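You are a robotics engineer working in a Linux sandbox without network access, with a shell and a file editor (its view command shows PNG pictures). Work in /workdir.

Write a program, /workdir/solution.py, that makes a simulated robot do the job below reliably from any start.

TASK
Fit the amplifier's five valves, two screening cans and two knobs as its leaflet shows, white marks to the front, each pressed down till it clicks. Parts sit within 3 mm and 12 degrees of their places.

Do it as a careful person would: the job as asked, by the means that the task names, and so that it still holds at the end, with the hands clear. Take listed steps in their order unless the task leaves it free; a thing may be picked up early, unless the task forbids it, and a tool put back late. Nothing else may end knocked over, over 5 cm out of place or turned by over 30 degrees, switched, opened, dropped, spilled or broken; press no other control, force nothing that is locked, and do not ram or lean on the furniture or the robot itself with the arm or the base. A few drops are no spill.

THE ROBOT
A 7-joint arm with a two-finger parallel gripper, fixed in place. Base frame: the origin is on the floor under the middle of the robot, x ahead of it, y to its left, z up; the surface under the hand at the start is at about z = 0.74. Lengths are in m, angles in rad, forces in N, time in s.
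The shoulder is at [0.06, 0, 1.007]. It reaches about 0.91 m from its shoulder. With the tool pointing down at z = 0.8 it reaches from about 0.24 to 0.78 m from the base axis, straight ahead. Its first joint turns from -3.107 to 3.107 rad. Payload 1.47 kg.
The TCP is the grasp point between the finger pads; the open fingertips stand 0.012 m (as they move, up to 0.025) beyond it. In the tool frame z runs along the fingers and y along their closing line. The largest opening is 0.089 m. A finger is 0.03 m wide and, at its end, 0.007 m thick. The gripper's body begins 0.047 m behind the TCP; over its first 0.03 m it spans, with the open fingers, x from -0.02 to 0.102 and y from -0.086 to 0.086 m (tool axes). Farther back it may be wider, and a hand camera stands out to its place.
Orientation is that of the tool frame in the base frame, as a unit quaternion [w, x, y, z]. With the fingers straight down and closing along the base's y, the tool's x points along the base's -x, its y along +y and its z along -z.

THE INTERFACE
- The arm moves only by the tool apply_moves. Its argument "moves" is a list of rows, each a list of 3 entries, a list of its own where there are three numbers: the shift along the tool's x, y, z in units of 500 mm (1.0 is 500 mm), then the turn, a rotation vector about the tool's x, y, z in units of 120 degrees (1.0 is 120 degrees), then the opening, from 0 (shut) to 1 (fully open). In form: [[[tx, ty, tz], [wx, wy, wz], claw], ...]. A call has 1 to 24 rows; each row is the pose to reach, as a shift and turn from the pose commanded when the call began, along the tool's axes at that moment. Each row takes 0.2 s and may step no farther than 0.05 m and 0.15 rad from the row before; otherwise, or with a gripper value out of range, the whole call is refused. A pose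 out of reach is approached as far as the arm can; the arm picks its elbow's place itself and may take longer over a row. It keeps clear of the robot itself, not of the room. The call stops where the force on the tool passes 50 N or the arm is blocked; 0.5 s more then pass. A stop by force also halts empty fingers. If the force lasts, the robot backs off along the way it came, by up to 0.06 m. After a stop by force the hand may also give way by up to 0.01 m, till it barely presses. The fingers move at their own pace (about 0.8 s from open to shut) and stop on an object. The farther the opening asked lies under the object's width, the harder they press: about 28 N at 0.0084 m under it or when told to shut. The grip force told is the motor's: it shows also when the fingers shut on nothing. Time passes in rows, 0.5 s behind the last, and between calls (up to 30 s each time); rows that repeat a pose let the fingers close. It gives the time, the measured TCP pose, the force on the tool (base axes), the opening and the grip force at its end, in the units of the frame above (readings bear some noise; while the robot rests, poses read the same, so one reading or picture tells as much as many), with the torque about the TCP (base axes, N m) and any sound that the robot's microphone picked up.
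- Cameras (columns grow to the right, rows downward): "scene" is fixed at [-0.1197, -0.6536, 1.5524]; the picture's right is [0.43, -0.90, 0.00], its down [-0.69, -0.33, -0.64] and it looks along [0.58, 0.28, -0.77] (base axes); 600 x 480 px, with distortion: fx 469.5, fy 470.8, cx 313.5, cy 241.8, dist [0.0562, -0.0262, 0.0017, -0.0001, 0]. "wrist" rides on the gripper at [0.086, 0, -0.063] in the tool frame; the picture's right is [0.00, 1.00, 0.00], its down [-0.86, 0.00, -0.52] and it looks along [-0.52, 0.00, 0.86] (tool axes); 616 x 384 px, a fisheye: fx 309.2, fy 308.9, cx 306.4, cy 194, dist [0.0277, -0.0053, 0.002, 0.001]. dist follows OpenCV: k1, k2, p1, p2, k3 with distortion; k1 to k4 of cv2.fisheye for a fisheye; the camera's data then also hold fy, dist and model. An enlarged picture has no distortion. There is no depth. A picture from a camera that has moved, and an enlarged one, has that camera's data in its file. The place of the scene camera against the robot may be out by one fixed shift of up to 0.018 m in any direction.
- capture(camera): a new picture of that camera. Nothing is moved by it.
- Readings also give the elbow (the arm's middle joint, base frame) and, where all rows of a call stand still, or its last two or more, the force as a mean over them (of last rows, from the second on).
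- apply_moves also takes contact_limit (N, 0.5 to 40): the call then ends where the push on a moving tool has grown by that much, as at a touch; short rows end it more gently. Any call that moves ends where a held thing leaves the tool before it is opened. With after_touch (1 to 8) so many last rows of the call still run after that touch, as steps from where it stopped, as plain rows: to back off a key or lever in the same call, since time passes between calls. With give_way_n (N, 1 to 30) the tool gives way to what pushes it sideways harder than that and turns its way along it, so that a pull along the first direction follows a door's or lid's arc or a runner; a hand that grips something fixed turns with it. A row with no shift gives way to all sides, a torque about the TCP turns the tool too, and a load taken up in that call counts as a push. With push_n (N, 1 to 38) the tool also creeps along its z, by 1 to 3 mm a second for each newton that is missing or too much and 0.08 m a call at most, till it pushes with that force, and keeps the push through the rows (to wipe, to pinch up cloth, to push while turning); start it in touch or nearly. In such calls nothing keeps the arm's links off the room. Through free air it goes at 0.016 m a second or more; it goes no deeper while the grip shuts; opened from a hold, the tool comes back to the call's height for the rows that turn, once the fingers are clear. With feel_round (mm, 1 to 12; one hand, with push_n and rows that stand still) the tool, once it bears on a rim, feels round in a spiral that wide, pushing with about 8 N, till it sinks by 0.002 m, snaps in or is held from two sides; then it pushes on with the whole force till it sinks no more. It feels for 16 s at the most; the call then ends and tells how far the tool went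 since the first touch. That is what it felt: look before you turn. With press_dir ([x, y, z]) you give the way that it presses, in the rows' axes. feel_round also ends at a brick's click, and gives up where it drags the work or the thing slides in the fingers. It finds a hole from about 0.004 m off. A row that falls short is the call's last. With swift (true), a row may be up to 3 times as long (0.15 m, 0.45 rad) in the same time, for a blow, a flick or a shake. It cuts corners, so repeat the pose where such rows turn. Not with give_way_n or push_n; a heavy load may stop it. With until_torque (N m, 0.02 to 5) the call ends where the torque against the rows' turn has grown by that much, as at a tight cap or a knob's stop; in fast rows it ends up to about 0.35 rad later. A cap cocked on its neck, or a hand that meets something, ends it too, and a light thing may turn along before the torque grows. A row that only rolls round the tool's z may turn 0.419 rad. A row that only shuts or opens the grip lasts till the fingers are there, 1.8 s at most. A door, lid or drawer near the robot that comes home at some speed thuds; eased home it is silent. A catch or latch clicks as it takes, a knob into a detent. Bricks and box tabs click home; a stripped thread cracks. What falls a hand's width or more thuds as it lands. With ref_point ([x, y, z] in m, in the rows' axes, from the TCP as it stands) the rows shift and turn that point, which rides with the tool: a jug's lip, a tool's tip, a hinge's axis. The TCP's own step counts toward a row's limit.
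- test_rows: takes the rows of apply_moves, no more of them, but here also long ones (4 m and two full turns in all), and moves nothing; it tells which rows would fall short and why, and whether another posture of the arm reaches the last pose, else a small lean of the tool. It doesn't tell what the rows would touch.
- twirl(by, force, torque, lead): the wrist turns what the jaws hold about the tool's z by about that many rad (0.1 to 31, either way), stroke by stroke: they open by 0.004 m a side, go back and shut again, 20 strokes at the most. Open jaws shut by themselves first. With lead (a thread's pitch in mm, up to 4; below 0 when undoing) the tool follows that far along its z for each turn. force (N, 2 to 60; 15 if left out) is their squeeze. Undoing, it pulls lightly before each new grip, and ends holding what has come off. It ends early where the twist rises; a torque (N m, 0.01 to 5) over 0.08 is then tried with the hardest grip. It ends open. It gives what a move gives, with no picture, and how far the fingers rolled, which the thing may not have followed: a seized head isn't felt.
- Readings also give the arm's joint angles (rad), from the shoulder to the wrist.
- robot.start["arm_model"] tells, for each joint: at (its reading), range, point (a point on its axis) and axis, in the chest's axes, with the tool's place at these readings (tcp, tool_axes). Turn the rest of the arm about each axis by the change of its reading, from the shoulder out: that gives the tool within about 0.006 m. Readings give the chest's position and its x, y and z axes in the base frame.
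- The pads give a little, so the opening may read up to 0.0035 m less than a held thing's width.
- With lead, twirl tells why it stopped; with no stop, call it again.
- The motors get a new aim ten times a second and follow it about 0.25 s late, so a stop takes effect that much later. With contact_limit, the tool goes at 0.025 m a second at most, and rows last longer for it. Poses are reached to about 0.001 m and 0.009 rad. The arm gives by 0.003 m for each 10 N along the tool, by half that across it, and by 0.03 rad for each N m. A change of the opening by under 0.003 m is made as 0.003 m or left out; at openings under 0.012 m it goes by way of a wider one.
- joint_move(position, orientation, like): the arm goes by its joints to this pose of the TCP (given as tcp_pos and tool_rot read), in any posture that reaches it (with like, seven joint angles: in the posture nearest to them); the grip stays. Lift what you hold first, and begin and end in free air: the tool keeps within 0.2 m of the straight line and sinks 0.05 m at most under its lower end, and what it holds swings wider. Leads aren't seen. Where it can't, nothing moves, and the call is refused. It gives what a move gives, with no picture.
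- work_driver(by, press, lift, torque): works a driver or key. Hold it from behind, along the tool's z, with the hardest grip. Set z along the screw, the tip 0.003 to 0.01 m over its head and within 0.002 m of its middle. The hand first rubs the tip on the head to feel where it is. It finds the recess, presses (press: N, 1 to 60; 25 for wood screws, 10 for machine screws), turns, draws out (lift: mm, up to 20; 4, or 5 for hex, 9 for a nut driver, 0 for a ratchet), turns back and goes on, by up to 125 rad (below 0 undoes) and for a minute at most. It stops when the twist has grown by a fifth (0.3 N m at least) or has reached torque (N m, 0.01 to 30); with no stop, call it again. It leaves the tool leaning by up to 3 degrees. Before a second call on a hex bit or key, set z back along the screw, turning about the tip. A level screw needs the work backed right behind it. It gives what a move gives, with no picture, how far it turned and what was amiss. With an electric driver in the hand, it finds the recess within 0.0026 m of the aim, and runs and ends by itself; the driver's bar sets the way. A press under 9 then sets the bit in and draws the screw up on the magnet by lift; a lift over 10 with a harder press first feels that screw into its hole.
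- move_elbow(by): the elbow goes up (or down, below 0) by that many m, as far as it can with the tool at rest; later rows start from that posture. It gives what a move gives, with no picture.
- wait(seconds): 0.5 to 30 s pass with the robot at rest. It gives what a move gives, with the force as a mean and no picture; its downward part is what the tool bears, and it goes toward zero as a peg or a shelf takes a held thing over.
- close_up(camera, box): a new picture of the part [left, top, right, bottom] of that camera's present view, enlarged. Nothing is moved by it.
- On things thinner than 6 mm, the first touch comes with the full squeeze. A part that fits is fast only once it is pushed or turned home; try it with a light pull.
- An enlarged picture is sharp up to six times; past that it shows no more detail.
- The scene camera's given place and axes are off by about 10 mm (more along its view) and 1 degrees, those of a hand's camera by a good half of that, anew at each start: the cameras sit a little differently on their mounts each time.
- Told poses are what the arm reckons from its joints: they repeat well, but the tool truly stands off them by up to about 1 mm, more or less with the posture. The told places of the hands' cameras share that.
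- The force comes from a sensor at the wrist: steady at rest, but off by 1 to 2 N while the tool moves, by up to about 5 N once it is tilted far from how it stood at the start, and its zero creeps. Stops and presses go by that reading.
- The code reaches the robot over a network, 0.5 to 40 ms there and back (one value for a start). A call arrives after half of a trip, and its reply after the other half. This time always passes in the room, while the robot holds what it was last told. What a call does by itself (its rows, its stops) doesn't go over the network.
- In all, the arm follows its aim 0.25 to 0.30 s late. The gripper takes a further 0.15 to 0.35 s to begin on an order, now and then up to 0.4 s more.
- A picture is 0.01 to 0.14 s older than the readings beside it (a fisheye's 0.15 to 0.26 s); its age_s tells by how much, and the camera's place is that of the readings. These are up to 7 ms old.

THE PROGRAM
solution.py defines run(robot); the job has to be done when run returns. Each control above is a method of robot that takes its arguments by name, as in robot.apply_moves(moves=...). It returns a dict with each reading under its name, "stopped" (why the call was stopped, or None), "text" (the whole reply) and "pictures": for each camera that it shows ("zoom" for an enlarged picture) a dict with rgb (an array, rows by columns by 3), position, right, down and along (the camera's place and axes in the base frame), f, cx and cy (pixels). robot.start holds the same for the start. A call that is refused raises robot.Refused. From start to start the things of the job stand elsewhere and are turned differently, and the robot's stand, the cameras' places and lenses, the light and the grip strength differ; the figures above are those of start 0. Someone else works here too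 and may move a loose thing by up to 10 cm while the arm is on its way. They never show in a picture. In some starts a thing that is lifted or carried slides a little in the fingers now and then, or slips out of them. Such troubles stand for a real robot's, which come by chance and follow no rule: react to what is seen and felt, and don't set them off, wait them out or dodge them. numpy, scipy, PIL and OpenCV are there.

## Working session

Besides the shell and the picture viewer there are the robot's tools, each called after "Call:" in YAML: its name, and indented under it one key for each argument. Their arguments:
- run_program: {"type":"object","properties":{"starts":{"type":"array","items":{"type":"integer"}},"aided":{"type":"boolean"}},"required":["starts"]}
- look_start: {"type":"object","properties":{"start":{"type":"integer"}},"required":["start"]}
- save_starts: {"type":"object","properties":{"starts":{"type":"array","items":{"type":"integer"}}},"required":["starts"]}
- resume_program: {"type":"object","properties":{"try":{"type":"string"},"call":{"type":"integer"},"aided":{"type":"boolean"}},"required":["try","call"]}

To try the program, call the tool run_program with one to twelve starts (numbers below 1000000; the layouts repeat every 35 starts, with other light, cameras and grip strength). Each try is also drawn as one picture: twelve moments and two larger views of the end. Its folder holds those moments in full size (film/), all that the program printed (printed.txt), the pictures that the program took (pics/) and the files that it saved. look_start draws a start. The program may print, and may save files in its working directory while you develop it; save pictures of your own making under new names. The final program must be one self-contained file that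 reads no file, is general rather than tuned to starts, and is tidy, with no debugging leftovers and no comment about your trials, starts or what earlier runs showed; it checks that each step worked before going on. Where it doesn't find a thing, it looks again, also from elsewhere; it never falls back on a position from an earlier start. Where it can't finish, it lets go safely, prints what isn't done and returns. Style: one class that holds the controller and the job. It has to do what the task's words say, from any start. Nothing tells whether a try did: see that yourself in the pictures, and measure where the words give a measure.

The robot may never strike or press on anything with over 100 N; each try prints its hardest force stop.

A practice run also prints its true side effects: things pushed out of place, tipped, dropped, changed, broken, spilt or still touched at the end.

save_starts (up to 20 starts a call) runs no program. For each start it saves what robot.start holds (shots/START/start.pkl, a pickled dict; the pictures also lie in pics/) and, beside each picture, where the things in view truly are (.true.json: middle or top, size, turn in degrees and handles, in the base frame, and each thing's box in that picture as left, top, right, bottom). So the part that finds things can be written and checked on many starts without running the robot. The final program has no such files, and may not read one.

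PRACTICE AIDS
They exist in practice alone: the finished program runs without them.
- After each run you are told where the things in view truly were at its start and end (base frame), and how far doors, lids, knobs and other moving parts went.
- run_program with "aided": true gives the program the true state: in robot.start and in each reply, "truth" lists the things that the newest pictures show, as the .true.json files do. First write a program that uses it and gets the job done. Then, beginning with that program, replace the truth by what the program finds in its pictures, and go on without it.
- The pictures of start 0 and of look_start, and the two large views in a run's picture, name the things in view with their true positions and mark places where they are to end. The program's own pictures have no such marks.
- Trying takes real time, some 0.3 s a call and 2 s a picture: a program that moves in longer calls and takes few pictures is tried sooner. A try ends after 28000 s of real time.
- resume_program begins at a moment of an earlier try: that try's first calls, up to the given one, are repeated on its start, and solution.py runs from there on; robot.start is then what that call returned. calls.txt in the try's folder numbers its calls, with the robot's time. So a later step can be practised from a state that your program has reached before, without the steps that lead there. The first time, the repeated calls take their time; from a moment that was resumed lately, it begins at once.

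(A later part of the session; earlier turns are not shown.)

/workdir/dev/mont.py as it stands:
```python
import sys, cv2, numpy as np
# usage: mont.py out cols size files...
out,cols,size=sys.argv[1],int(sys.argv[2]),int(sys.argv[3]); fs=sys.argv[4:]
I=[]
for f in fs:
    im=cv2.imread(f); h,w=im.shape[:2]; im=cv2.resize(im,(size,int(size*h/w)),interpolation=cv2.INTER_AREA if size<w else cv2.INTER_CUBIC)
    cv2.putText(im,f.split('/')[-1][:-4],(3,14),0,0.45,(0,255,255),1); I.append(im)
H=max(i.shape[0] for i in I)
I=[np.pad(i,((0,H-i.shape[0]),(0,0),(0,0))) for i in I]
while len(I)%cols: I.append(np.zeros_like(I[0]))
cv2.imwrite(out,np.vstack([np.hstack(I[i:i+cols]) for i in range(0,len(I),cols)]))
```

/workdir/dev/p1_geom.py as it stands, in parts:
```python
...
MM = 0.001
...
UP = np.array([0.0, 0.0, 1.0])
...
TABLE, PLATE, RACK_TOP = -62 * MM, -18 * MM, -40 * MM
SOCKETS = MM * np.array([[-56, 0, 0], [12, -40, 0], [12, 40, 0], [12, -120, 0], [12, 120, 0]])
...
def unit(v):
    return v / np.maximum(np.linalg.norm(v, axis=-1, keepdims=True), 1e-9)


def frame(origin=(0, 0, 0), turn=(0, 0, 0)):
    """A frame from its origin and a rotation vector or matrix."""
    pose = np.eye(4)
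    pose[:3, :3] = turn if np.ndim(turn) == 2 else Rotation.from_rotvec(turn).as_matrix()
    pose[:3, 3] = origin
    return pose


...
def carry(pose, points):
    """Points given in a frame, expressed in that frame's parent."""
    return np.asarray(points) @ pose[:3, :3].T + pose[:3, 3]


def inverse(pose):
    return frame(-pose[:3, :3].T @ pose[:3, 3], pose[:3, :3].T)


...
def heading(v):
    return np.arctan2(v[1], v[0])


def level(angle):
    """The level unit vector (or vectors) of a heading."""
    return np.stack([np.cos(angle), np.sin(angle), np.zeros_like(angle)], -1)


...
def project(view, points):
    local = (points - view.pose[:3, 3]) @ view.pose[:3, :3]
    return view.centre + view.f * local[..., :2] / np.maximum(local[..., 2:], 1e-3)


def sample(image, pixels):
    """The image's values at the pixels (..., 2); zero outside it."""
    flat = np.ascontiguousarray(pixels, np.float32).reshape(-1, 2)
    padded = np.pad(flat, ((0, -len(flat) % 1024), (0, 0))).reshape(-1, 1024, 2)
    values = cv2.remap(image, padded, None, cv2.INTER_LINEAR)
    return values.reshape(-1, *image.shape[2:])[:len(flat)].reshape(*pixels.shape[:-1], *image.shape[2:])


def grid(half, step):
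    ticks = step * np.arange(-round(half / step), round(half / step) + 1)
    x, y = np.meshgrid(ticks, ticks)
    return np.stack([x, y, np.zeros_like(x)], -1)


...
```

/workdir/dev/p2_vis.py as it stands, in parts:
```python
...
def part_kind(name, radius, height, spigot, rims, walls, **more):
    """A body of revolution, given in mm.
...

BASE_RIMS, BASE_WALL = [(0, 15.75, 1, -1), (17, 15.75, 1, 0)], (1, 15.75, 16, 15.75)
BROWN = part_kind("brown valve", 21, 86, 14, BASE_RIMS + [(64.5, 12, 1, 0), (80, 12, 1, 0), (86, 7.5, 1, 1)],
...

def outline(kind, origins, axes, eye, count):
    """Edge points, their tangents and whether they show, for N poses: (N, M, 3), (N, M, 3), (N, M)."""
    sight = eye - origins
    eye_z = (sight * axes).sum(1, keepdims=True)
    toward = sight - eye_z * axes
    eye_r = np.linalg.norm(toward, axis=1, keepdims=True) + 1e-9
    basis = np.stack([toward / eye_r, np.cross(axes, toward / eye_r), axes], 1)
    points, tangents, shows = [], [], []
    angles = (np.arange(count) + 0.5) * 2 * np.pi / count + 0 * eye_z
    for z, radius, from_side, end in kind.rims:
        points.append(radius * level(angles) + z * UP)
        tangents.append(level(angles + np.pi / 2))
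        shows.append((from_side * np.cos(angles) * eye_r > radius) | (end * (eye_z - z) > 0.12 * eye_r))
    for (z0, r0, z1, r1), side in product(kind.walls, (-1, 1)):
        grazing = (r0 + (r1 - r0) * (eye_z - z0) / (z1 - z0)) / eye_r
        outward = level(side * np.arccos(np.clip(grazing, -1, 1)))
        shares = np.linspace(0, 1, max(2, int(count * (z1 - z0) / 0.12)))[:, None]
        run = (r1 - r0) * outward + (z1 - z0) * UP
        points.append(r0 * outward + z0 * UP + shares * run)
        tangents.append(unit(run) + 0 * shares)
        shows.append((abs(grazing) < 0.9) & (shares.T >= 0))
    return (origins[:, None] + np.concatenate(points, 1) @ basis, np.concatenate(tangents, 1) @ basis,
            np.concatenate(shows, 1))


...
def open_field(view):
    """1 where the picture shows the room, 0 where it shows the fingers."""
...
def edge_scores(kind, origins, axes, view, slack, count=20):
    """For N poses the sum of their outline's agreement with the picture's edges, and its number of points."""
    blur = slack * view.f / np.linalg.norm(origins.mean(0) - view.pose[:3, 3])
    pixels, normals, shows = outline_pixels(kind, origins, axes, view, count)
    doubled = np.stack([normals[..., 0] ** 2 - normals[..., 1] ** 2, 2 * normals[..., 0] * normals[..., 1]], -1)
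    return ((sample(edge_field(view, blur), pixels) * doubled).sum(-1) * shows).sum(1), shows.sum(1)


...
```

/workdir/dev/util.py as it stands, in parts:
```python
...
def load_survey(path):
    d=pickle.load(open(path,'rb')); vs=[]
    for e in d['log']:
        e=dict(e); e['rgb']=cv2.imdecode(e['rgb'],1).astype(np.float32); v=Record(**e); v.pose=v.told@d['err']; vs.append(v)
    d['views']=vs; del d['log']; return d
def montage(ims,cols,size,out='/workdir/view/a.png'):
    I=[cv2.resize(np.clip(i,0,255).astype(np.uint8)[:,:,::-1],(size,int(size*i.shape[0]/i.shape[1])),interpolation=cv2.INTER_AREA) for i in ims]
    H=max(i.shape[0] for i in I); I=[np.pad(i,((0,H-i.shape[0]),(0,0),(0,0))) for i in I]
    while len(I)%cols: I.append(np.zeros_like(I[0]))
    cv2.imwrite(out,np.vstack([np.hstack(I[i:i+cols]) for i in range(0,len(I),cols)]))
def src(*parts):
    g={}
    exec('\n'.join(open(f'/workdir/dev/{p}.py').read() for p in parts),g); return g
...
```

View /workdir/view/a.png

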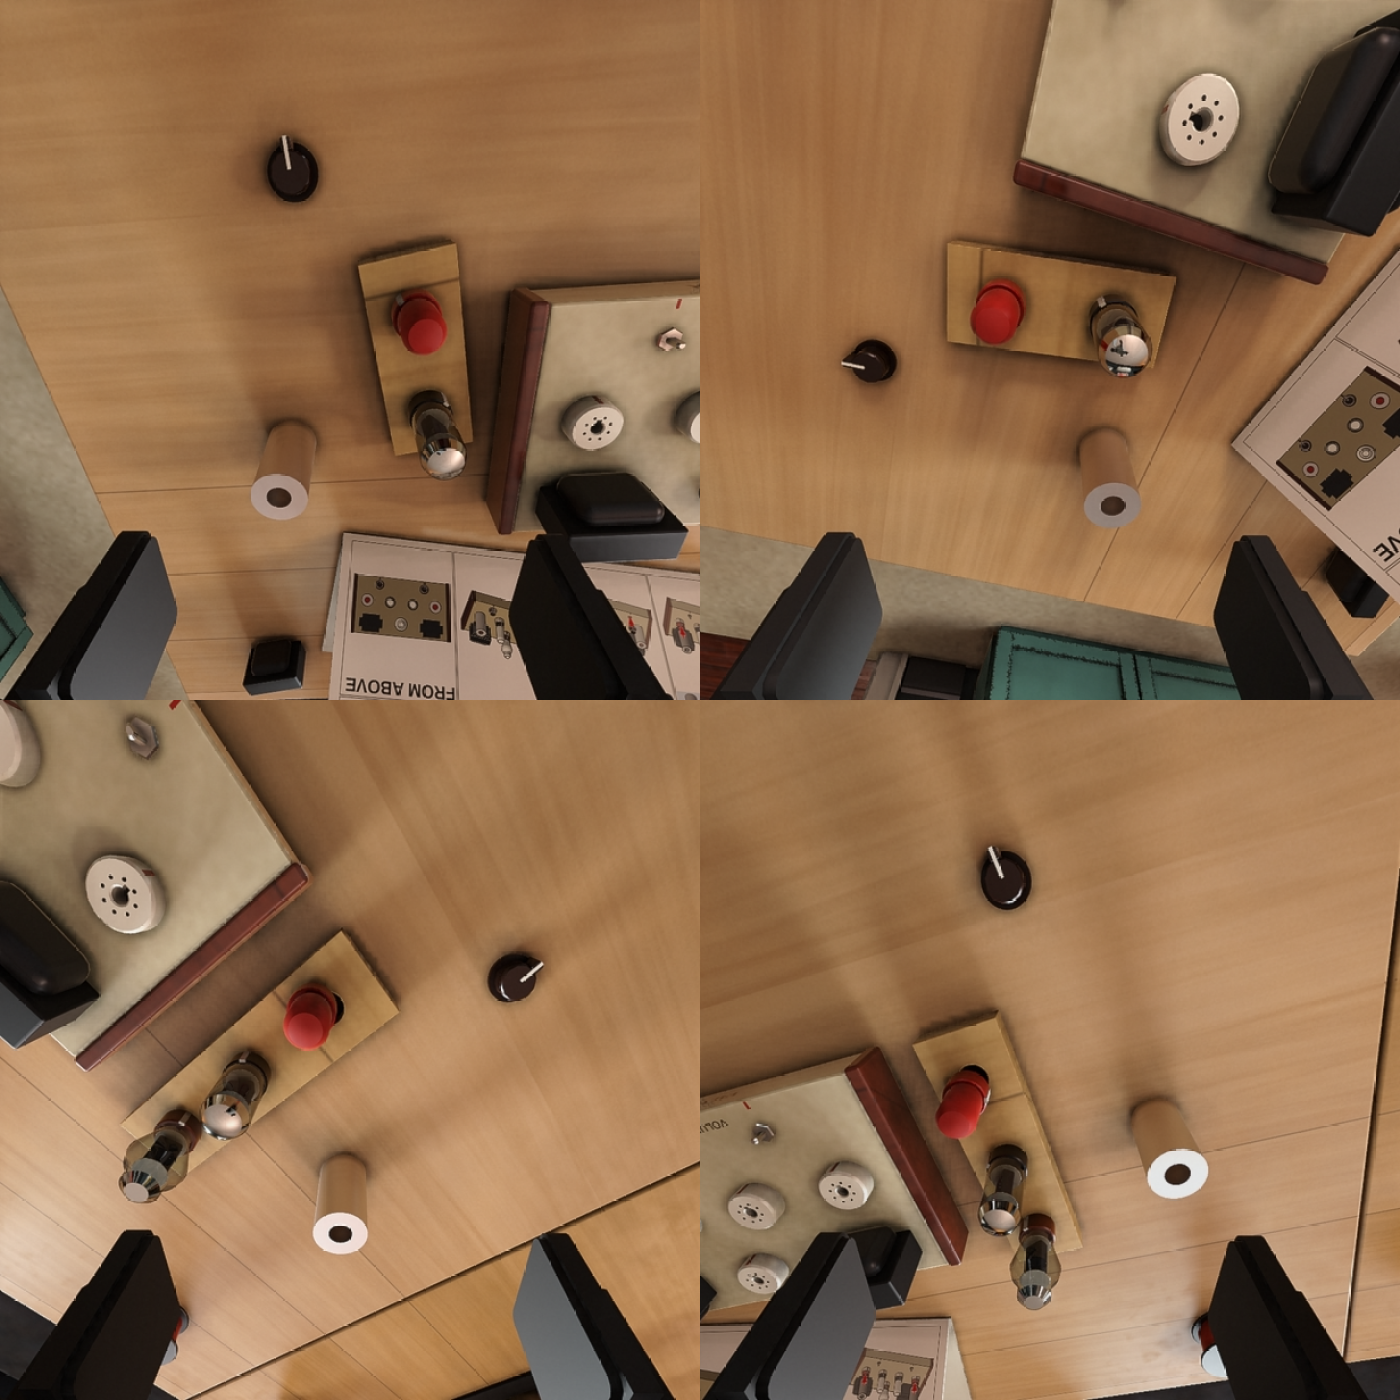

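View /workdir/view/b.png

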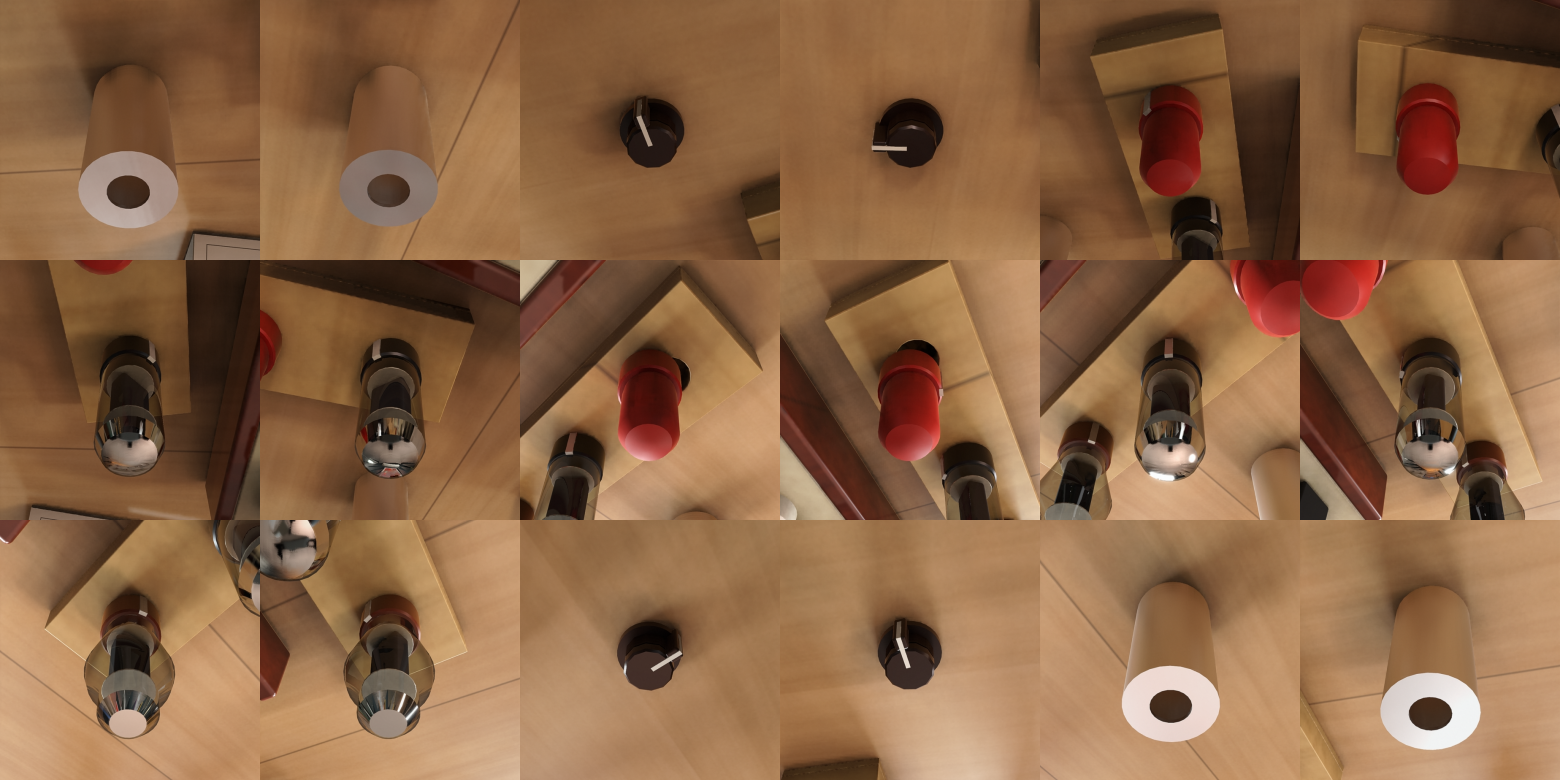

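```bash
cd /workdir; python - <<'E'
import re
s=open('dev/p2_vis.py').read()
a=s.index('BASE_RIMS, BASE_WALL'); b=s.index('def outline(')
s=s[:a]+'''BASE_RIMS, BASE_WALL = [(0.25, 15.75, 1, -1), (17.25, 16, 1, 0)], (1, 15.9, 16, 15.9)
BROWN = part_kind("brown valve", 21, 86, 14, BASE_RIMS + [(64.75, 12, 1, 0), (80.5, 13, 1, 1), (86, 7.5, 1, 1)],
                  [BASE_WALL, (26, 15, 48, 20.7)])
BLACK = part_kind("black valve", 16, 82, 14, BASE_RIMS + [(60.25, 12, 1, 0), (71.75, 14.5, 1, 0), (78.75, 11.5, 1, 1)],
                  [BASE_WALL, (24, 15, 70, 15)])
RED = part_kind("red valve", 16, 58, 14, BASE_RIMS + [(56.25, 10, 1, 1)], [BASE_WALL, (24, 13.5, 50, 13.5)])
CAN = part_kind("screening can", 20.5, 80, 0, [(0, 20.5, 1, -1), (80, 20.5, 1, 1), (80, 8.75, 0, 1), (0, 18.5, 0, -1)],
                [(2, 20.5, 78, 20.5)])
KNOB = part_kind("knob", 16, 19, 0, [(0, 15.75, 1, -1), (17.75, 11.75, 1, 1)], [(5, 12, 17, 12)])


'''+s[b:]
open('dev/p2_vis.py','w').write(s)
E
cat > dev/t5.py <<'E'
from util import *
import time
g=src('p1_geom','p2_vis','p3_ctrl'); globals().update(g)
d=load_survey(sys.argv[1]); C=d['chassis']
vs=[v for v in d['views'] if v.tag=='scan']
ims=[]
for side,V in ((1,vs[:2]),(-1,vs[2:])):
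  for k,z in ((BROWN,RACK_TOP),(BLACK,RACK_TOP),(RED,RACK_TOP),(CAN,TABLE),(KNOB,TABLE)):
    t=time.time()
    G=grid(0.24,0.003)+[0.04,0.29*side,z]; O=carry(C,G.reshape(-1,3)); A=np.tile(UP,(len(O),1))
    r=[edge_scores(k,O,A,v,1.2e-3) for v in V]
    s=(sum(x[0] for x in r)/(sum(x[1] for x in r)+15)).reshape(G.shape[:2])
    pk=np.argwhere(s==cv2.dilate(s,np.ones((11,11)))); pk=pk[np.argsort(-s[tuple(pk.T)])][:4]
    out=[]
    for p in pk:
        P=carry(C,G[tuple(p)]); tt=min(d['truth'],key=lambda t:np.linalg.norm(np.array(t['centre'][:2])-P[:2])); dd=np.linalg.norm(np.array(tt['centre'][:2])-P[:2])
        out.append(f"{s[tuple(p)]:.2f} {tt['name'][:5]} {dd*1e3:.0f}")
    print(side,k.name,round(time.time()-t,1),out)
    ims.append(np.repeat(np.clip(s*400,0,255)[...,None],3,2))
montage(ims,5,300)
E
python dev/t5.py runs/012_start3/survey.pkl; python dev/t5.py runs/012_start8/survey.pkl
```

```text
1 brown valve 1.5 ['0.38 black 7', '0.31 point 10', '0.29 red v 7', '0.26 black 125']
1 black valve 1.3 ['0.54 black 2', '0.38 point 10', '0.36 red v 7', '0.31 black 131']
1 red valve 0.7 ['0.55 red v 1', '0.42 scree 153', '0.41 black 2', '0.39 point 10']
1 screening can 1.0 ['0.69 scree 1', '0.32 scree 154', '0.31 red v 1', '0.30 point 2']
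1 knob 0.4 ['0.51 point 2', '0.39 scree 50', '0.36 scree 50', '0.35 red v 5']
-1 brown valve 1.3 ['0.53 brown 1', '0.34 black 5', '0.29 scree 12', '0.22 brown 115']
-1 black valve 1.2 ['0.52 black 1', '0.34 scree 12', '0.30 point 5', '0.30 brown 114']
-1 red valve 0.7 ['0.47 red v 1', '0.41 black 1', '0.33 scree 2', '0.31 point 6']
-1 screening can 1.1 ['0.67 scree 3', '0.34 black 13', '0.33 ampli 111', '0.30 brown 130']
-1 knob 0.4 ['0.55 point 4', '0.36 red v 3', '0.36 scree 49', '0.35 scree 59']
1 brown valve 1.4 ['0.30 black 9', '0.24 scree 8', '0.24 ampli 99', '0.24 black 111']
1 black valve 1.2 ['0.45 black 1', '0.32 scree 5', '0.27 red v 12', '0.27 black 111']
1 red valve 0.7 ['0.61 red v 1', '0.36 black 128', '0.31 black 1', '0.31 scree 2']
1 screening can 1.1 ['0.68 scree 2', '0.32 black 126', '0.30 ampli 101', '0.29 ampli 63']
1 knob 0.4 ['0.48 point 3', '0.41 red v 6', '0.36 red v 36', '0.35 scree 17']
-1 brown valve 1.2 ['0.48 brown 3', '0.36 black 3', '0.26 scree 15', '0.25 point 50']
-1 black valve 1.2 ['0.41 black 2', '0.32 scree 15', '0.31 brown 3', '0.30 red v 2']
-1 red valve 0.8 ['0.48 red v 2', '0.36 scree 1', '0.34 black 2', '0.30 brown 11']
-1 screening can 1.1 ['0.66 scree 1', '0.29 brown 112', '0.26 ampli 107', '0.25 ampli 68']
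-1 knob 0.5 ['0.44 point 8', '0.36 scree 59', '0.36 scree 58', '0.33 red v 34']
```

```bash
cd /workdir; ls runs/010_start2 runs/009_start1; cat > dev/t6.py <<'E'
from util import *
ims=[]
for f in sorted(glob.glob('runs/010_start2/*.pkl'))+sorted(glob.glob('runs/009_start1/*2.pkl')):
    d=pickle.load(open(f,'rb'))
    print(f,type(d),list(d)[:12] if isinstance(d,dict) else len(d))
E
python dev/t6.py; sed -n 1,200p dev/base.py
```

```text
runs/009_start1:
bla0.pkl
bla0_zoom.png
bla1.pkl
bla1_zoom.png
bla2.pkl
bla2_zoom.png
bla3.pkl
bla3_zoom.png
bro0.pkl
bro0_zoom.png
bro1.pkl
bro1_zoom.png
bro2.pkl
bro2_zoom.png
bro3.pkl
bro3_zoom.png
calls.txt
film
film.png
pics
printed.txt
red0.pkl
red0_zoom.png
red1.pkl
red1_zoom.png
red2.pkl
red2_zoom.png
red3.pkl
red3_zoom.png
solution.py

runs/010_start2:
bro2.pkl
bro2_zoom.png
bro3.pkl
bro3_zoom.png
calls.txt
can1.pkl
can1_zoom.png
can2.pkl
can2_zoom.png
can3.pkl
can3_zoom.png
film
film.png
kno1.pkl
kno1_zoom.png
kno2.pkl
kno2_zoom.png
kno3.pkl
kno3_zoom.png
knp1.pkl
knp1_zoom.png
knp2.pkl
knp2_zoom.png
knp3.pkl
knp3_zoom.png
pics
printed.txt
red1.pkl
red1_zoom.png
red2.pkl
red2_zoom.png
red3.pkl
red3_zoom.png
solution.py
runs/010_start2/bro2.pkl <class 'dict'> ['stopped', 'text', '3.06 times; it has an f, cx and cy of its own', 'truth', 'pictures']
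runs/010_start2/bro3.pkl <class 'dict'> ['stopped', 'text', '3.06 times; it has an f, cx and cy of its own', 'truth', 'pictures']
runs/010_start2/can1.pkl <class 'dict'> ['stopped', 'text', '3.06 times; it has an f, cx and cy of its own', 'truth', 'pictures']
runs/010_start2/can2.pkl <class 'dict'> ['stopped', 'text', '3.06 times; it has an f, cx and cy of its own', 'truth', 'pictures']
runs/010_start2/can3.pkl <class 'dict'> ['stopped', 'text', '3.06 times; it has an f, cx and cy of its own', 'truth', 'pictures']
runs/010_start2/kno1.pkl <class 'dict'> ['stopped', 'text', '3.06 times; it has an f, cx and cy of its own', 'truth', 'pictures']
runs/010_start2/kno2.pkl <class 'dict'> ['stopped', 'text', '3.06 times; it has an f, cx and cy of its own', 'truth', 'pictures']
runs/010_start2/kno3.pkl <class 'dict'> ['stopped', 'text', '3.06 times; it has an f, cx and cy of its own', 'truth', 'pictures']
runs/010_start2/knp1.pkl <class 'dict'> ['stopped', 'text', '3.06 times; it has an f, cx and cy of its own', 'truth', 'pictures']
runs/010_start2/knp2.pkl <class 'dict'> ['stopped', 'text', '3.06 times; it has an f, cx and cy of its own', 'truth', 'pictures']
runs/010_start2/knp3.pkl <class 'dict'> ['stopped', 'text', '3.06 times; it has an f, cx and cy of its own', 'truth', 'pictures']
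runs/010_start2/red1.pkl <class 'dict'> ['stopped', 'text', '3.06 times; it has an f, cx and cy of its own', 'truth', 'pictures']
runs/010_start2/red2.pkl <class 'dict'> ['stopped', 'text', '3.06 times; it has an f, cx and cy of its own', 'truth', 'pictures']
runs/010_start2/red3.pkl <class 'dict'> ['stopped', 'text', '3.06 times; it has an f, cx and cy of its own', 'truth', 'pictures']
runs/009_start1/bla2.pkl <class 'dict'> ['stopped', 'text', '3.06 times; it has an f, cx and cy of its own', 'truth', 'pictures']
runs/009_start1/bro2.pkl <class 'dict'> ['stopped', 'text', '3.06 times; it has an f, cx and cy of its own', 'truth', 'pictures']
runs/009_start1/red2.pkl <class 'dict'> ['stopped', 'text', '3.06 times; it has an f, cx and cy of its own', 'truth', 'pictures']
import numpy as np, cv2, pickle
from scipy.spatial.transform import Rotation as Rot
def quatR(q): return Rot.from_quat([q[1],q[2],q[3],q[0]]).as_matrix()
def Rquat(R):
    q=Rot.from_matrix(R).as_quat(); return [float(q[3]),float(q[0]),float(q[1]),float(q[2])]
def Rz(a): return Rot.from_rotvec([0,0,a]).as_matrix()
def Ry(a): return Rot.from_rotvec([0,a,0]).as_matrix()
DOWN=np.diag([-1.,1,-1])
def tool(yaw,pitch=0.):
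    return Rz(yaw)@Ry(-pitch)@DOWN
class B:
    def __init__(s,robot):
        s.r=robot; s.last=robot.start; s.p=np.array(robot.start['tcp_pos']); s.R=quatR(robot.start['tool_rot']); s.g=1.0; s.n=0
    def rows(s,p,R,g,step=0.045,rstep=0.14,n=None):
        d=s.R.T@(np.array(p)-s.p); w=Rot.from_matrix(s.R.T@R).as_rotvec()
        if n is None: n=int(max(1,np.ceil(np.linalg.norm(d)/step),np.ceil(np.linalg.norm(w)/rstep)))
        return [[list(d*k/n/0.5),list(w*k/n/np.radians(120)),g] for k in range(1,n+1)]
    def go(s,p,R=None,g=None,step=0.045,hold=0,**kw):
        R=s.R if R is None else R; g=s.g if g is None else g
        it=0
        while True:
            rows=s.rows(p,R,g,step)
            more=len(rows)+hold>24
            rows=rows[:20] if more else rows+[rows[-1]]*hold
            s.last=o=s.r.apply_moves(moves=rows,**kw); s.g=g
            s.p=np.array(o['tcp_pos']); s.R=quatR(o['tool_rot']); it+=1
            if o['stopped'] or it>3: return o
            if not more: return o
    def save(s,name,o):
        pickle.dump(o,open(name+'.pkl','wb'))
        for c,p in o['pictures'].items(): cv2.imwrite(f'{name}_{c}.png',p['rgb'][:,:,::-1])
    def zoom(s,name,cam,box):
        o=s.r.close_up(camera=cam,box=[int(b) for b in box]); s.save(name,o); return o
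    def cap(s,name,cam='wrist'):
        o=s.r.capture(camera=cam); s.save(name,o); return o
def proj(c,P):
    P=np.atleast_2d(P)-c['position']; X=np.stack([P@c['right'],P@c['down'],P@c['along']],1)
    K=np.array([[c['f'],0,c['cx']],[0,c.get('fy',c['f']),c['cy']],[0,0,1]])
    if c.get('model')=='fisheye': return cv2.fisheye.projectPoints(X[:,None],np.zeros(3),np.zeros(3),K,np.array(c['dist'],float))[0][:,0]
    return cv2.projectPoints(X,np.zeros(3),np.zeros(3),K,np.array(c.get('dist',np.zeros(5)),float))[0][:,0]
CAMP=np.array([0.086,0,-0.063]); 
def look(b,name,target,yaw,elev,dist,half,off=0.0):
    """camera looks at target from direction elev (deg above horizontal), heading yaw"""
    pitch=np.radians(90-elev-31.2+off)
    R=tool(np.radians(yaw),pitch)
    d=Rz(np.radians(yaw))@np.array([np.cos(np.radians(elev)),0,-np.sin(np.radians(elev))])
    p=np.array(target)-d*dist-R@CAMP
    print(name,'tcp',p.round(3))
    if np.linalg.norm(p[:2]-b.p[:2])>0.03 or True:
        b.go([b.p[0],b.p[1],max(b.p[2],0.95)]); b.go([p[0],p[1],max(p[2],0.95)],R)
    b.go(p,R,hold=2)
    c=b.cap(name+'w')['pictures']['wrist']
    u=proj(c,target)[0]; h=half/dist*309
    v=min(h,u[1],384-u[1])
    return b.zoom(name,'wrist',[u[0]-h,u[1]-v,u[0]+h,u[1]+v])
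def camof(c,h):
    M=np.stack([c['right'],c['down'],c['along']],1); c=dict(c)
    c['position']=c['position']+M@h[:3]; M=M@Rot.from_rotvec(h[3:6]).as_matrix(); c['right'],c['down'],c['along']=M.T
    return c
H1=np.r_[np.array([3.0,1.16,-10.3])*1e-3,np.radians([0.12,0.07,-0.35])]
class Kin:
    def __init__(s,start):
        m=start['arm_model']; s.at=np.array(m['at']); s.lim=np.array(m['range']); o=np.array(start['chest position'])
        s.pt=np.array(m['point'])+o; s.ax=np.array(m['axis']); s.ax/=np.linalg.norm(s.ax,axis=1)[:,None]
        s.p0=np.array(m['tcp'])+o; s.R0=np.array(m['tool_axes']).T
    def fk(s,q):
        R=np.eye(3); t=np.zeros(3); P=[]; A=[]
        for i in range(7):
            P.append(R@s.pt[i]+t); A.append(R@s.ax[i])
            Ri=Rot.from_rotvec(s.ax[i]*(q[i]-s.at[i])).as_matrix(); t=t+R@(s.pt[i]-Ri@s.pt[i]); R=R@Ri
        return R@s.p0+t,R@s.R0,np.array(P),np.array(A)
    def ik(s,p,R):
        q=np.array([np.arctan2(p[1],p[0]-0.06),0.4,0,1.5,0,1.2,0])
        _,R1,_,_=s.fk(q); w=R1.T@R[:,0]; q[6]=np.arctan2(w[1],w[0])
        for it in range(40):
            p1,R1,P,A=s.fk(q); e=np.r_[p-p1,0.3*Rot.from_matrix(R@R1.T).as_rotvec()]
            if np.linalg.norm(e)<1e-4: break
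            J=np.vstack([np.cross(A,p1-P).T,0.3*A.T]); J[:,2]=0
            q=q+np.clip(J.T@np.linalg.solve(J@J.T+1e-4*np.eye(6),e),-0.4,0.4)
        q[6]=(q[6]+np.pi)%(2*np.pi)-np.pi
        return q,np.linalg.norm(e)
def jm(b,kin,p,R):
    q,e=kin.ik(np.array(p),R); t=b.last['clock']
    o=b.last=b.r.joint_move(position=[float(x) for x in p],orientation=Rquat(R),like=[float(x) for x in q])
    b.p=np.array(o['tcp_pos']); b.R=quatR(o['tool_rot'])
    print('jm',q.round(2),round(e,4),'->',o['joint angles'],'dt',round(o['clock']-t,1),((b.p-p)*1e3).round(1),o['stopped'])
def rep(b,tag=''):
    o=b.last; print(tag,o['clock'],o['tcp_pos'],'F',o['force'],'T',o['wrist_torque'],'w',o['gripper_width'],o['gripper_force'],o['stopped'],{k:v for k,v in o.items() if k not in ('stopped','clock','tcp_pos','tool_rot','force','wrist_torque','gripper_width','gripper_force','joint angles','elbow','chest position','chest axes','truth','pictures','text') and 'joints allow' not in k})
def press(b,zs,step=0.003,fmax=40):
    for k in range(25):
        d=b.R.T@[0,0,-step]
        b.last=o=b.r.apply_moves(moves=[[list(d/0.5),[0,0,0],0]]); print(f'[{(o["tcp_pos"][2]-zs)*1000:.1f} {o["force"]} {o.get("heard","")}{o["stopped"] or ""}]',end=' ')
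        if abs(o['force'][2])>fmax or 'heard' in o or o['stopped']: break
    print(); b.p=np.array(o['tcp_pos']); b.R=quatR(o['tool_rot']); return 'heard' in o
def truth(robot,name):
    import json
    return [t for t in robot.start['truth'] if t['name'].startswith(name)]
```

```bash
cd /workdir; R=runs/010_start2; python dev/mont.py view/a.png 5 320 $R/bro2_zoom.png runs/009_start1/bla1_zoom.png runs/009_start1/bla2_zoom.png $R/red1_zoom.png $R/red2_zoom.png $R/can1_zoom.png $R/can2_zoom.png $R/kno1_zoom.png $R/kno2_zoom.png $R/knp2_zoom.png
```

```text
(no output)
```

View /workdir/view/a.png

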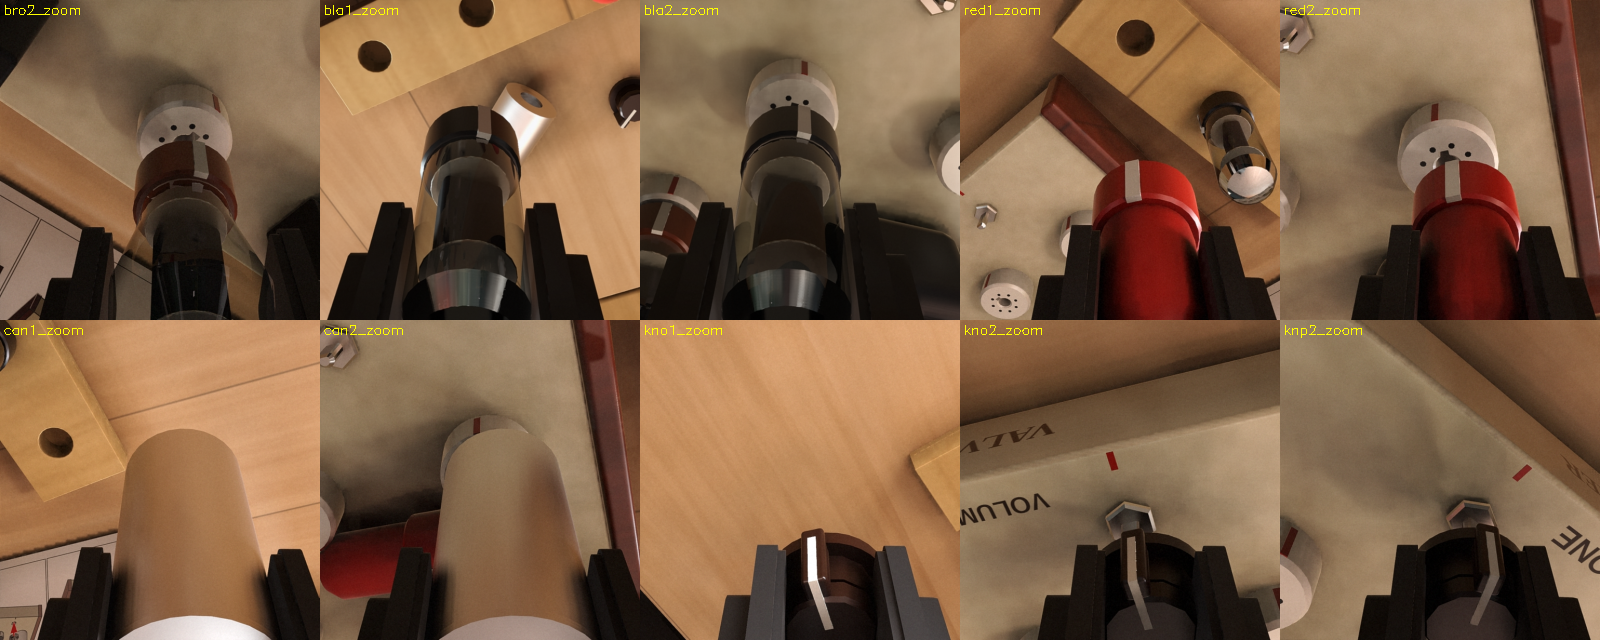

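```bash
cd /workdir; cat > dev/t7.py <<'E'
from util import *
g=src('p1_geom','p2_vis','p3_ctrl'); globals().update(g)
acc={}
for f in sorted(glob.glob('runs/01[12]_start*/survey.pkl')):
  d=load_survey(f); C=d['chassis']
  for v in [v for v in d['views'] if v.tag=='cal'][1:]:
    for nm,c in (('tickL',[78,-80,-18]),('tickR',[78,80,-18]),('nutL',[66,-80,-15]),('nutR',[66,80,-15]),('topL',[66,-80,-1]),('topR',[66,80,-1]),('sock0',[12,-120,0]),('sock18',[12,120,-18])):
        px=project(v,carry(C,grid(0.022,1e-4)+np.array(c)*MM)); im=sample(v.rgb,px)
        if im.sum(2).min()>0 and sample(open_field(v),px).min()>0.9: acc.setdefault(nm,[]).append(im/np.median(im))
ims=[]
for n,A in acc.items():
    im=np.mean(A,0); 
    if n.startswith('tick'):
        red=np.clip(np.log(im[...,0]/im[...,1])-0.5,0,None); G=grid(0.022,1e-4); print(n,(red[...,None]*G).sum((0,1))/red.sum()*1e3, np.ptp(G[red>red.max()*0.3],axis=0)*1e3)
    im=np.ascontiguousarray(im*130); print(n,len(A))
    for r in (3,17,18): cv2.ellipse(im,(220,220),(r*10,r*10),0,0,60,(0,255,0),1)
    cv2.drawMarker(im,(220,220),(0,255,0),cv2.MARKER_CROSS,12); ims.append(im)
montage(ims,4,441)
E
python dev/t7.py
```

```text
tickL [12.32 -0.29  0.  ] [3.6 0.8 0. ]
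tickL 84
tickR [12.11  0.15  0.  ] [4.3 1.3 0. ]
tickR 83
nutL 84
nutR 84
topL 84
topR 84
sock0 78
sock18 84
```

View /workdir/view/a.png

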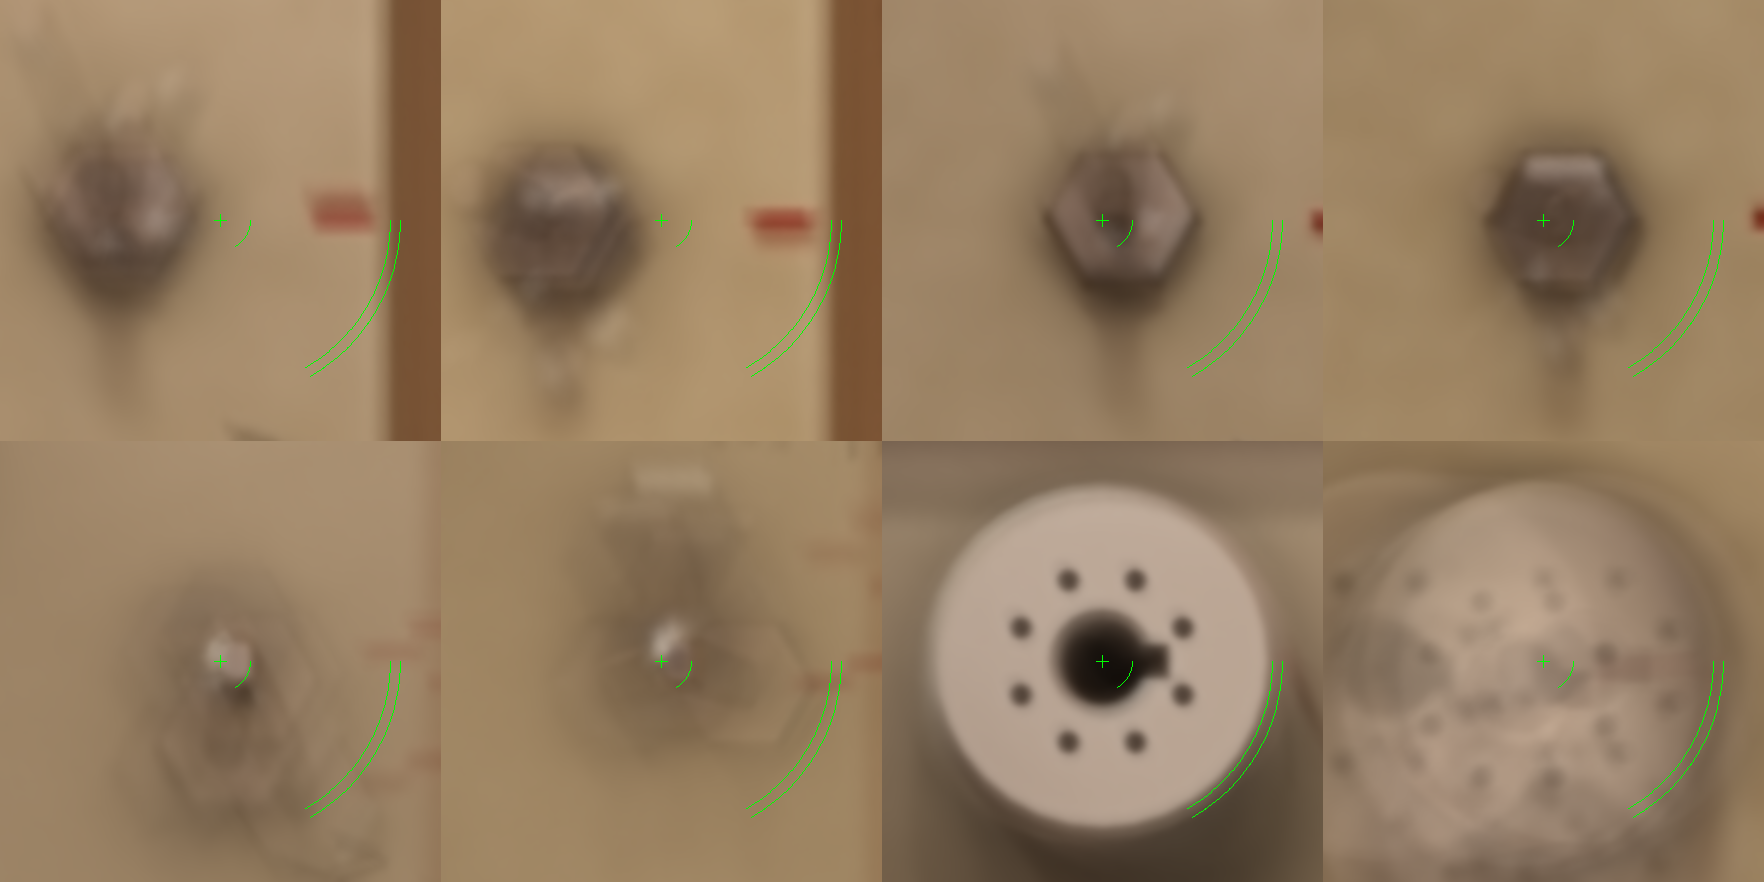

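```bash
cd /workdir; cat > dev/t7.py <<'E'
from util import *
g=src('p1_geom','p2_vis','p3_ctrl'); globals().update(g)
Z=np.arange(-24,6,0.25)*1e-3; Rr=np.arange(2,22,0.25)*1e-3; acc=[]
for f in sorted(glob.glob('runs/01[12]_start*/survey.pkl')):
  d=load_survey(f); C=d['chassis']; out=[]
  V=[v for v in d['views'] if v.tag=='cal'][1:]
  for c in ([90,-80,-18],[90,80,-18]):
    A=np.zeros((3,3)); b=np.zeros(3); rays=[]
    for v in V:
        G=grid(0.005,1e-4)+np.array(c)*MM; im=sample(v.rgb,project(v,carry(C,G)))+1
        red=np.log(im[...,0]/im[...,1]); red=np.clip(red-np.median(red)-0.15,0,None)
        if red.sum()<50: continue
        p=(red[...,None]*G).sum((0,1))/red.sum(); e=carry(inverse(C),v.pose[:3,3]); u=unit(p-e); M=np.eye(3)-np.outer(u,u); A+=M; b+=M@p; rays.append((M,p))
    x=np.linalg.solve(A,b); out+=[x*1e3,np.round(np.sqrt(np.mean([np.sum((M@(x-p))**2) for M,p in rays]))*1e3,2)]
  print(*out)
  for v in V:
    sm=cv2.GaussianBlur(np.log(v.rgb+30),(0,0),0.6); gx,gy=np.gradient(sm,axis=(1,0))
    for S in SOCKETS:
        Q=C@frame(S)
        e=carry(inverse(Q),v.pose[:3,3]); ph=heading(e)+np.radians(np.arange(-177,180,6))
        pts=Rr[None,:,None,None]*level(ph)+Z[:,None,None,None]*UP
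        px=project(v,carry(Q,pts)); t=unit(project(v,carry(Q,pts+2e-4*level(ph+np.pi/2)))-px)
        gn=np.linalg.norm(sample(gx,px)*-t[...,1:]+sample(gy,px)*t[...,:1],axis=-1); gt=np.linalg.norm(sample(gx,px)*t[...,:1]+sample(gy,px)*t[...,1:],axis=-1)
        s=np.sqrt(gn)-np.sqrt(gt); fr=abs(np.arange(-177,180,6))<90
        acc.append(np.stack([s[...,fr].mean(-1),s[...,~fr].mean(-1)]))
from scipy.ndimage import maximum_filter
A=np.mean(acc,0)
for i,nm in enumerate(('front','back')):
    m=A[i]; pk=np.argwhere((m==maximum_filter(m,7))&(m>0.25*m.max()))
    print(nm,[(float(round(Z[a]*1e3,2)),float(round(Rr[b]*1e3,2)),float(round(m[a,b],2))) for a,b in pk])
E
python dev/t7.py
```

```text
[ 89.88 -80.03 -16.15] 0.21 [ 89.87  80.04 -16.16] 0.14
[ 90.07 -80.09 -15.63] 0.16 [ 90.05  79.84 -15.86] 0.18
[ 90.06 -79.77 -15.91] 0.22 [ 90.01  80.18 -15.58] 0.2
[ 89.84 -79.93 -16.25] 0.24 [ 89.84  80.13 -16.1 ] 0.25
[ 90.14 -80.16 -15.55] 0.38 [ 90.08  79.75 -15.81] 0.46
[ 89.99 -80.   -15.93] 0.14 [ 89.96  80.01 -15.98] 0.16
[ 89.92 -80.3  -16.07] 0.52 [ 89.92  79.81 -16.45] 0.59
[ 90.02 -80.05 -15.99] 0.08 [ 89.96  79.97 -15.97] 0.12
[ 89.95 -80.03 -16.01] 0.22 [ 89.92  80.   -16.05] 0.25
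[ 90.04 -80.11 -15.71] 0.19 [ 90.01  79.84 -15.84] 0.18
[ 90.18 -79.85 -15.6 ] 0.23 [ 90.19  80.02 -15.37] 0.21
[ 89.99 -79.98 -15.85] 0.19 [ 89.96  79.98 -15.89] 0.18
front [(-17.0, 20.25, 0.18), (-16.25, 18.0, 0.22), (-11.5, 18.25, 0.17), (-1.75, 18.25, 0.24), (-0.75, 4.25, 0.51), (0.0, 16.5, 0.32)]
back [(-1.0, 17.5, 0.37), (-0.75, 4.0, 0.43)]
```

```bash
cd /workdir; python - <<'E'
import json,glob,numpy as np
rows=[]
for s in range(35):
    T={}
    for f in glob.glob(f'shots/{s}/pics/*.true.json'):
        d=json.load(open(f)); d=d if isinstance(d,list) else d.get('things',d)
        for t in d: T[(t['name'],)+tuple(t['centre'])]=t
    r={}
    for t in T.values():
        c=t['centre']; r.setdefault(t['name'][:5],[]).append((round(float(np.hypot(c[0]-0.06,c[1])),2),t['tilt']))
    print(s,{k:[(a if not b else (a,b)) for a,b in v] for k,v in r.items() if k in('brown','scree','point','ampli')})
print(t)
E
```

```text
0 {'brown': [0.75], 'scree': [0.78, (0.71, 90)], 'point': [0.44, 0.51], 'ampli': [0.61]}
1 {'brown': [0.62], 'scree': [(0.59, 90), (0.76, 90)], 'point': [0.51, 0.55], 'ampli': [0.55, 0.78]}
2 {'brown': [0.64], 'scree': [0.65, 0.72], 'point': [0.51, 0.69], 'ampli': [0.54]}
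3 {'brown': [0.64], 'scree': [0.61, 0.73], 'point': [0.41, 0.57], 'ampli': [0.55]}
4 {'brown': [0.65], 'scree': [(0.69, 90), 0.62], 'point': [0.55, 0.52], 'ampli': [0.64]}
5 {'brown': [0.61], 'scree': [0.62, 0.63], 'point': [0.49, 0.53], 'ampli': [0.49, 0.79]}
6 {'brown': [0.65], 'scree': [0.57, 0.68], 'point': [0.45, 0.58]}
7 {'brown': [0.62], 'scree': [0.69, 0.69], 'point': [0.38, 0.67]}
8 {'brown': [0.62], 'scree': [0.64, 0.55], 'point': [0.47, 0.7], 'ampli': [0.55]}
9 {'brown': [0.65], 'scree': [0.71, 0.67], 'point': [0.58, 0.53], 'ampli': [0.55]}
10 {'brown': [0.69], 'scree': [0.69, 0.7], 'point': [0.61, 0.47]}
11 {'brown': [0.66], 'scree': [(0.65, 90), 0.6], 'point': [0.47, 0.42], 'ampli': [0.54]}
12 {'brown': [0.66], 'scree': [0.6, 0.78], 'point': [0.49, 0.71], 'ampli': [0.6]}
13 {'brown': [0.58], 'scree': [(0.58, 90), (0.77, 90)], 'point': [0.44, 0.55], 'ampli': [0.57]}
14 {'brown': [0.65], 'scree': [0.65, (0.73, 90)], 'point': [0.48, 0.46]}
15 {'brown': [0.68], 'scree': [0.6, 0.68], 'point': [0.38, 0.64], 'ampli': [0.54]}
16 {'brown': [0.65], 'scree': [0.44, 0.74], 'point': [0.37, 0.5], 'ampli': [0.55]}
17 {'brown': [0.6], 'scree': [(0.6, 90), 0.77], 'point': [0.34, 0.65], 'ampli': [0.57]}
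18 {'brown': [0.69], 'scree': [0.64, (0.72, 90)], 'point': [0.48, 0.51], 'ampli': [0.54, 0.84]}
19 {'brown': [0.59], 'scree': [0.56, 0.71], 'point': [0.52, 0.65], 'ampli': [0.49]}
20 {'brown': [0.55], 'scree': [0.56, (0.7, 90)], 'point': [0.32, 0.47], 'ampli': [0.49]}
21 {'brown': [0.65], 'scree': [0.64, (0.75, 90)], 'point': [0.39, 0.69], 'ampli': [0.57]}
22 {'brown': [0.6], 'scree': [0.6, (0.76, 90)], 'point': [0.37, 0.64], 'ampli': [0.55]}
23 {'brown': [0.69], 'scree': [0.62, 0.79], 'point': [0.41, 0.71], 'ampli': [0.61]}
24 {'brown': [0.64], 'scree': [0.55, 0.75], 'point': [0.42, 0.52], 'ampli': [0.57]}
25 {'brown': [0.56], 'scree': [0.68, (0.7, 90)], 'point': [0.55, 0.52]}
26 {'brown': [0.73], 'scree': [0.81, 0.4], 'point': [0.64, 0.47]}
27 {'brown': [0.63], 'scree': [(0.63, 90), 0.64], 'point': [0.36, 0.45], 'ampli': [0.54]}
28 {'brown': [0.69], 'scree': [(0.66, 90), 0.74], 'point': [0.5, 0.69], 'ampli': [0.59]}
29 {'brown': [0.59], 'scree': [(0.63, 90), 0.66], 'point': [0.32, 0.61], 'ampli': [0.49]}
30 {'brown': [0.69], 'scree': [(0.61, 90), (0.68, 90)], 'point': [0.47, 0.55]}
31 {'brown': [0.69], 'scree': [0.64, 0.69], 'point': [0.52, 0.54], 'ampli': [0.59]}
32 {'brown': [0.51], 'scree': [(0.61, 90), 0.67], 'point': [0.52, 0.56], 'ampli': [0.49, 0.76]}
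33 {'brown': [0.64], 'scree': [0.66, 0.64], 'point': [0.56, 0.45], 'ampli': [0.54]}
34 {'brown': [0.69], 'scree': [0.64, 0.7], 'point': [0.47, 0.54], 'ampli': [0.54]}
{'name': 'amplifier chassis', 'centre': [0.6, -0.02, 0.792], 'size': [0.344, 0.194, 0.104], 'yaw': -90.0, 'tilt': 0, 'foot_top_z': [0.74, 0.844], 'box': [233, 190, 390, 356]}
```

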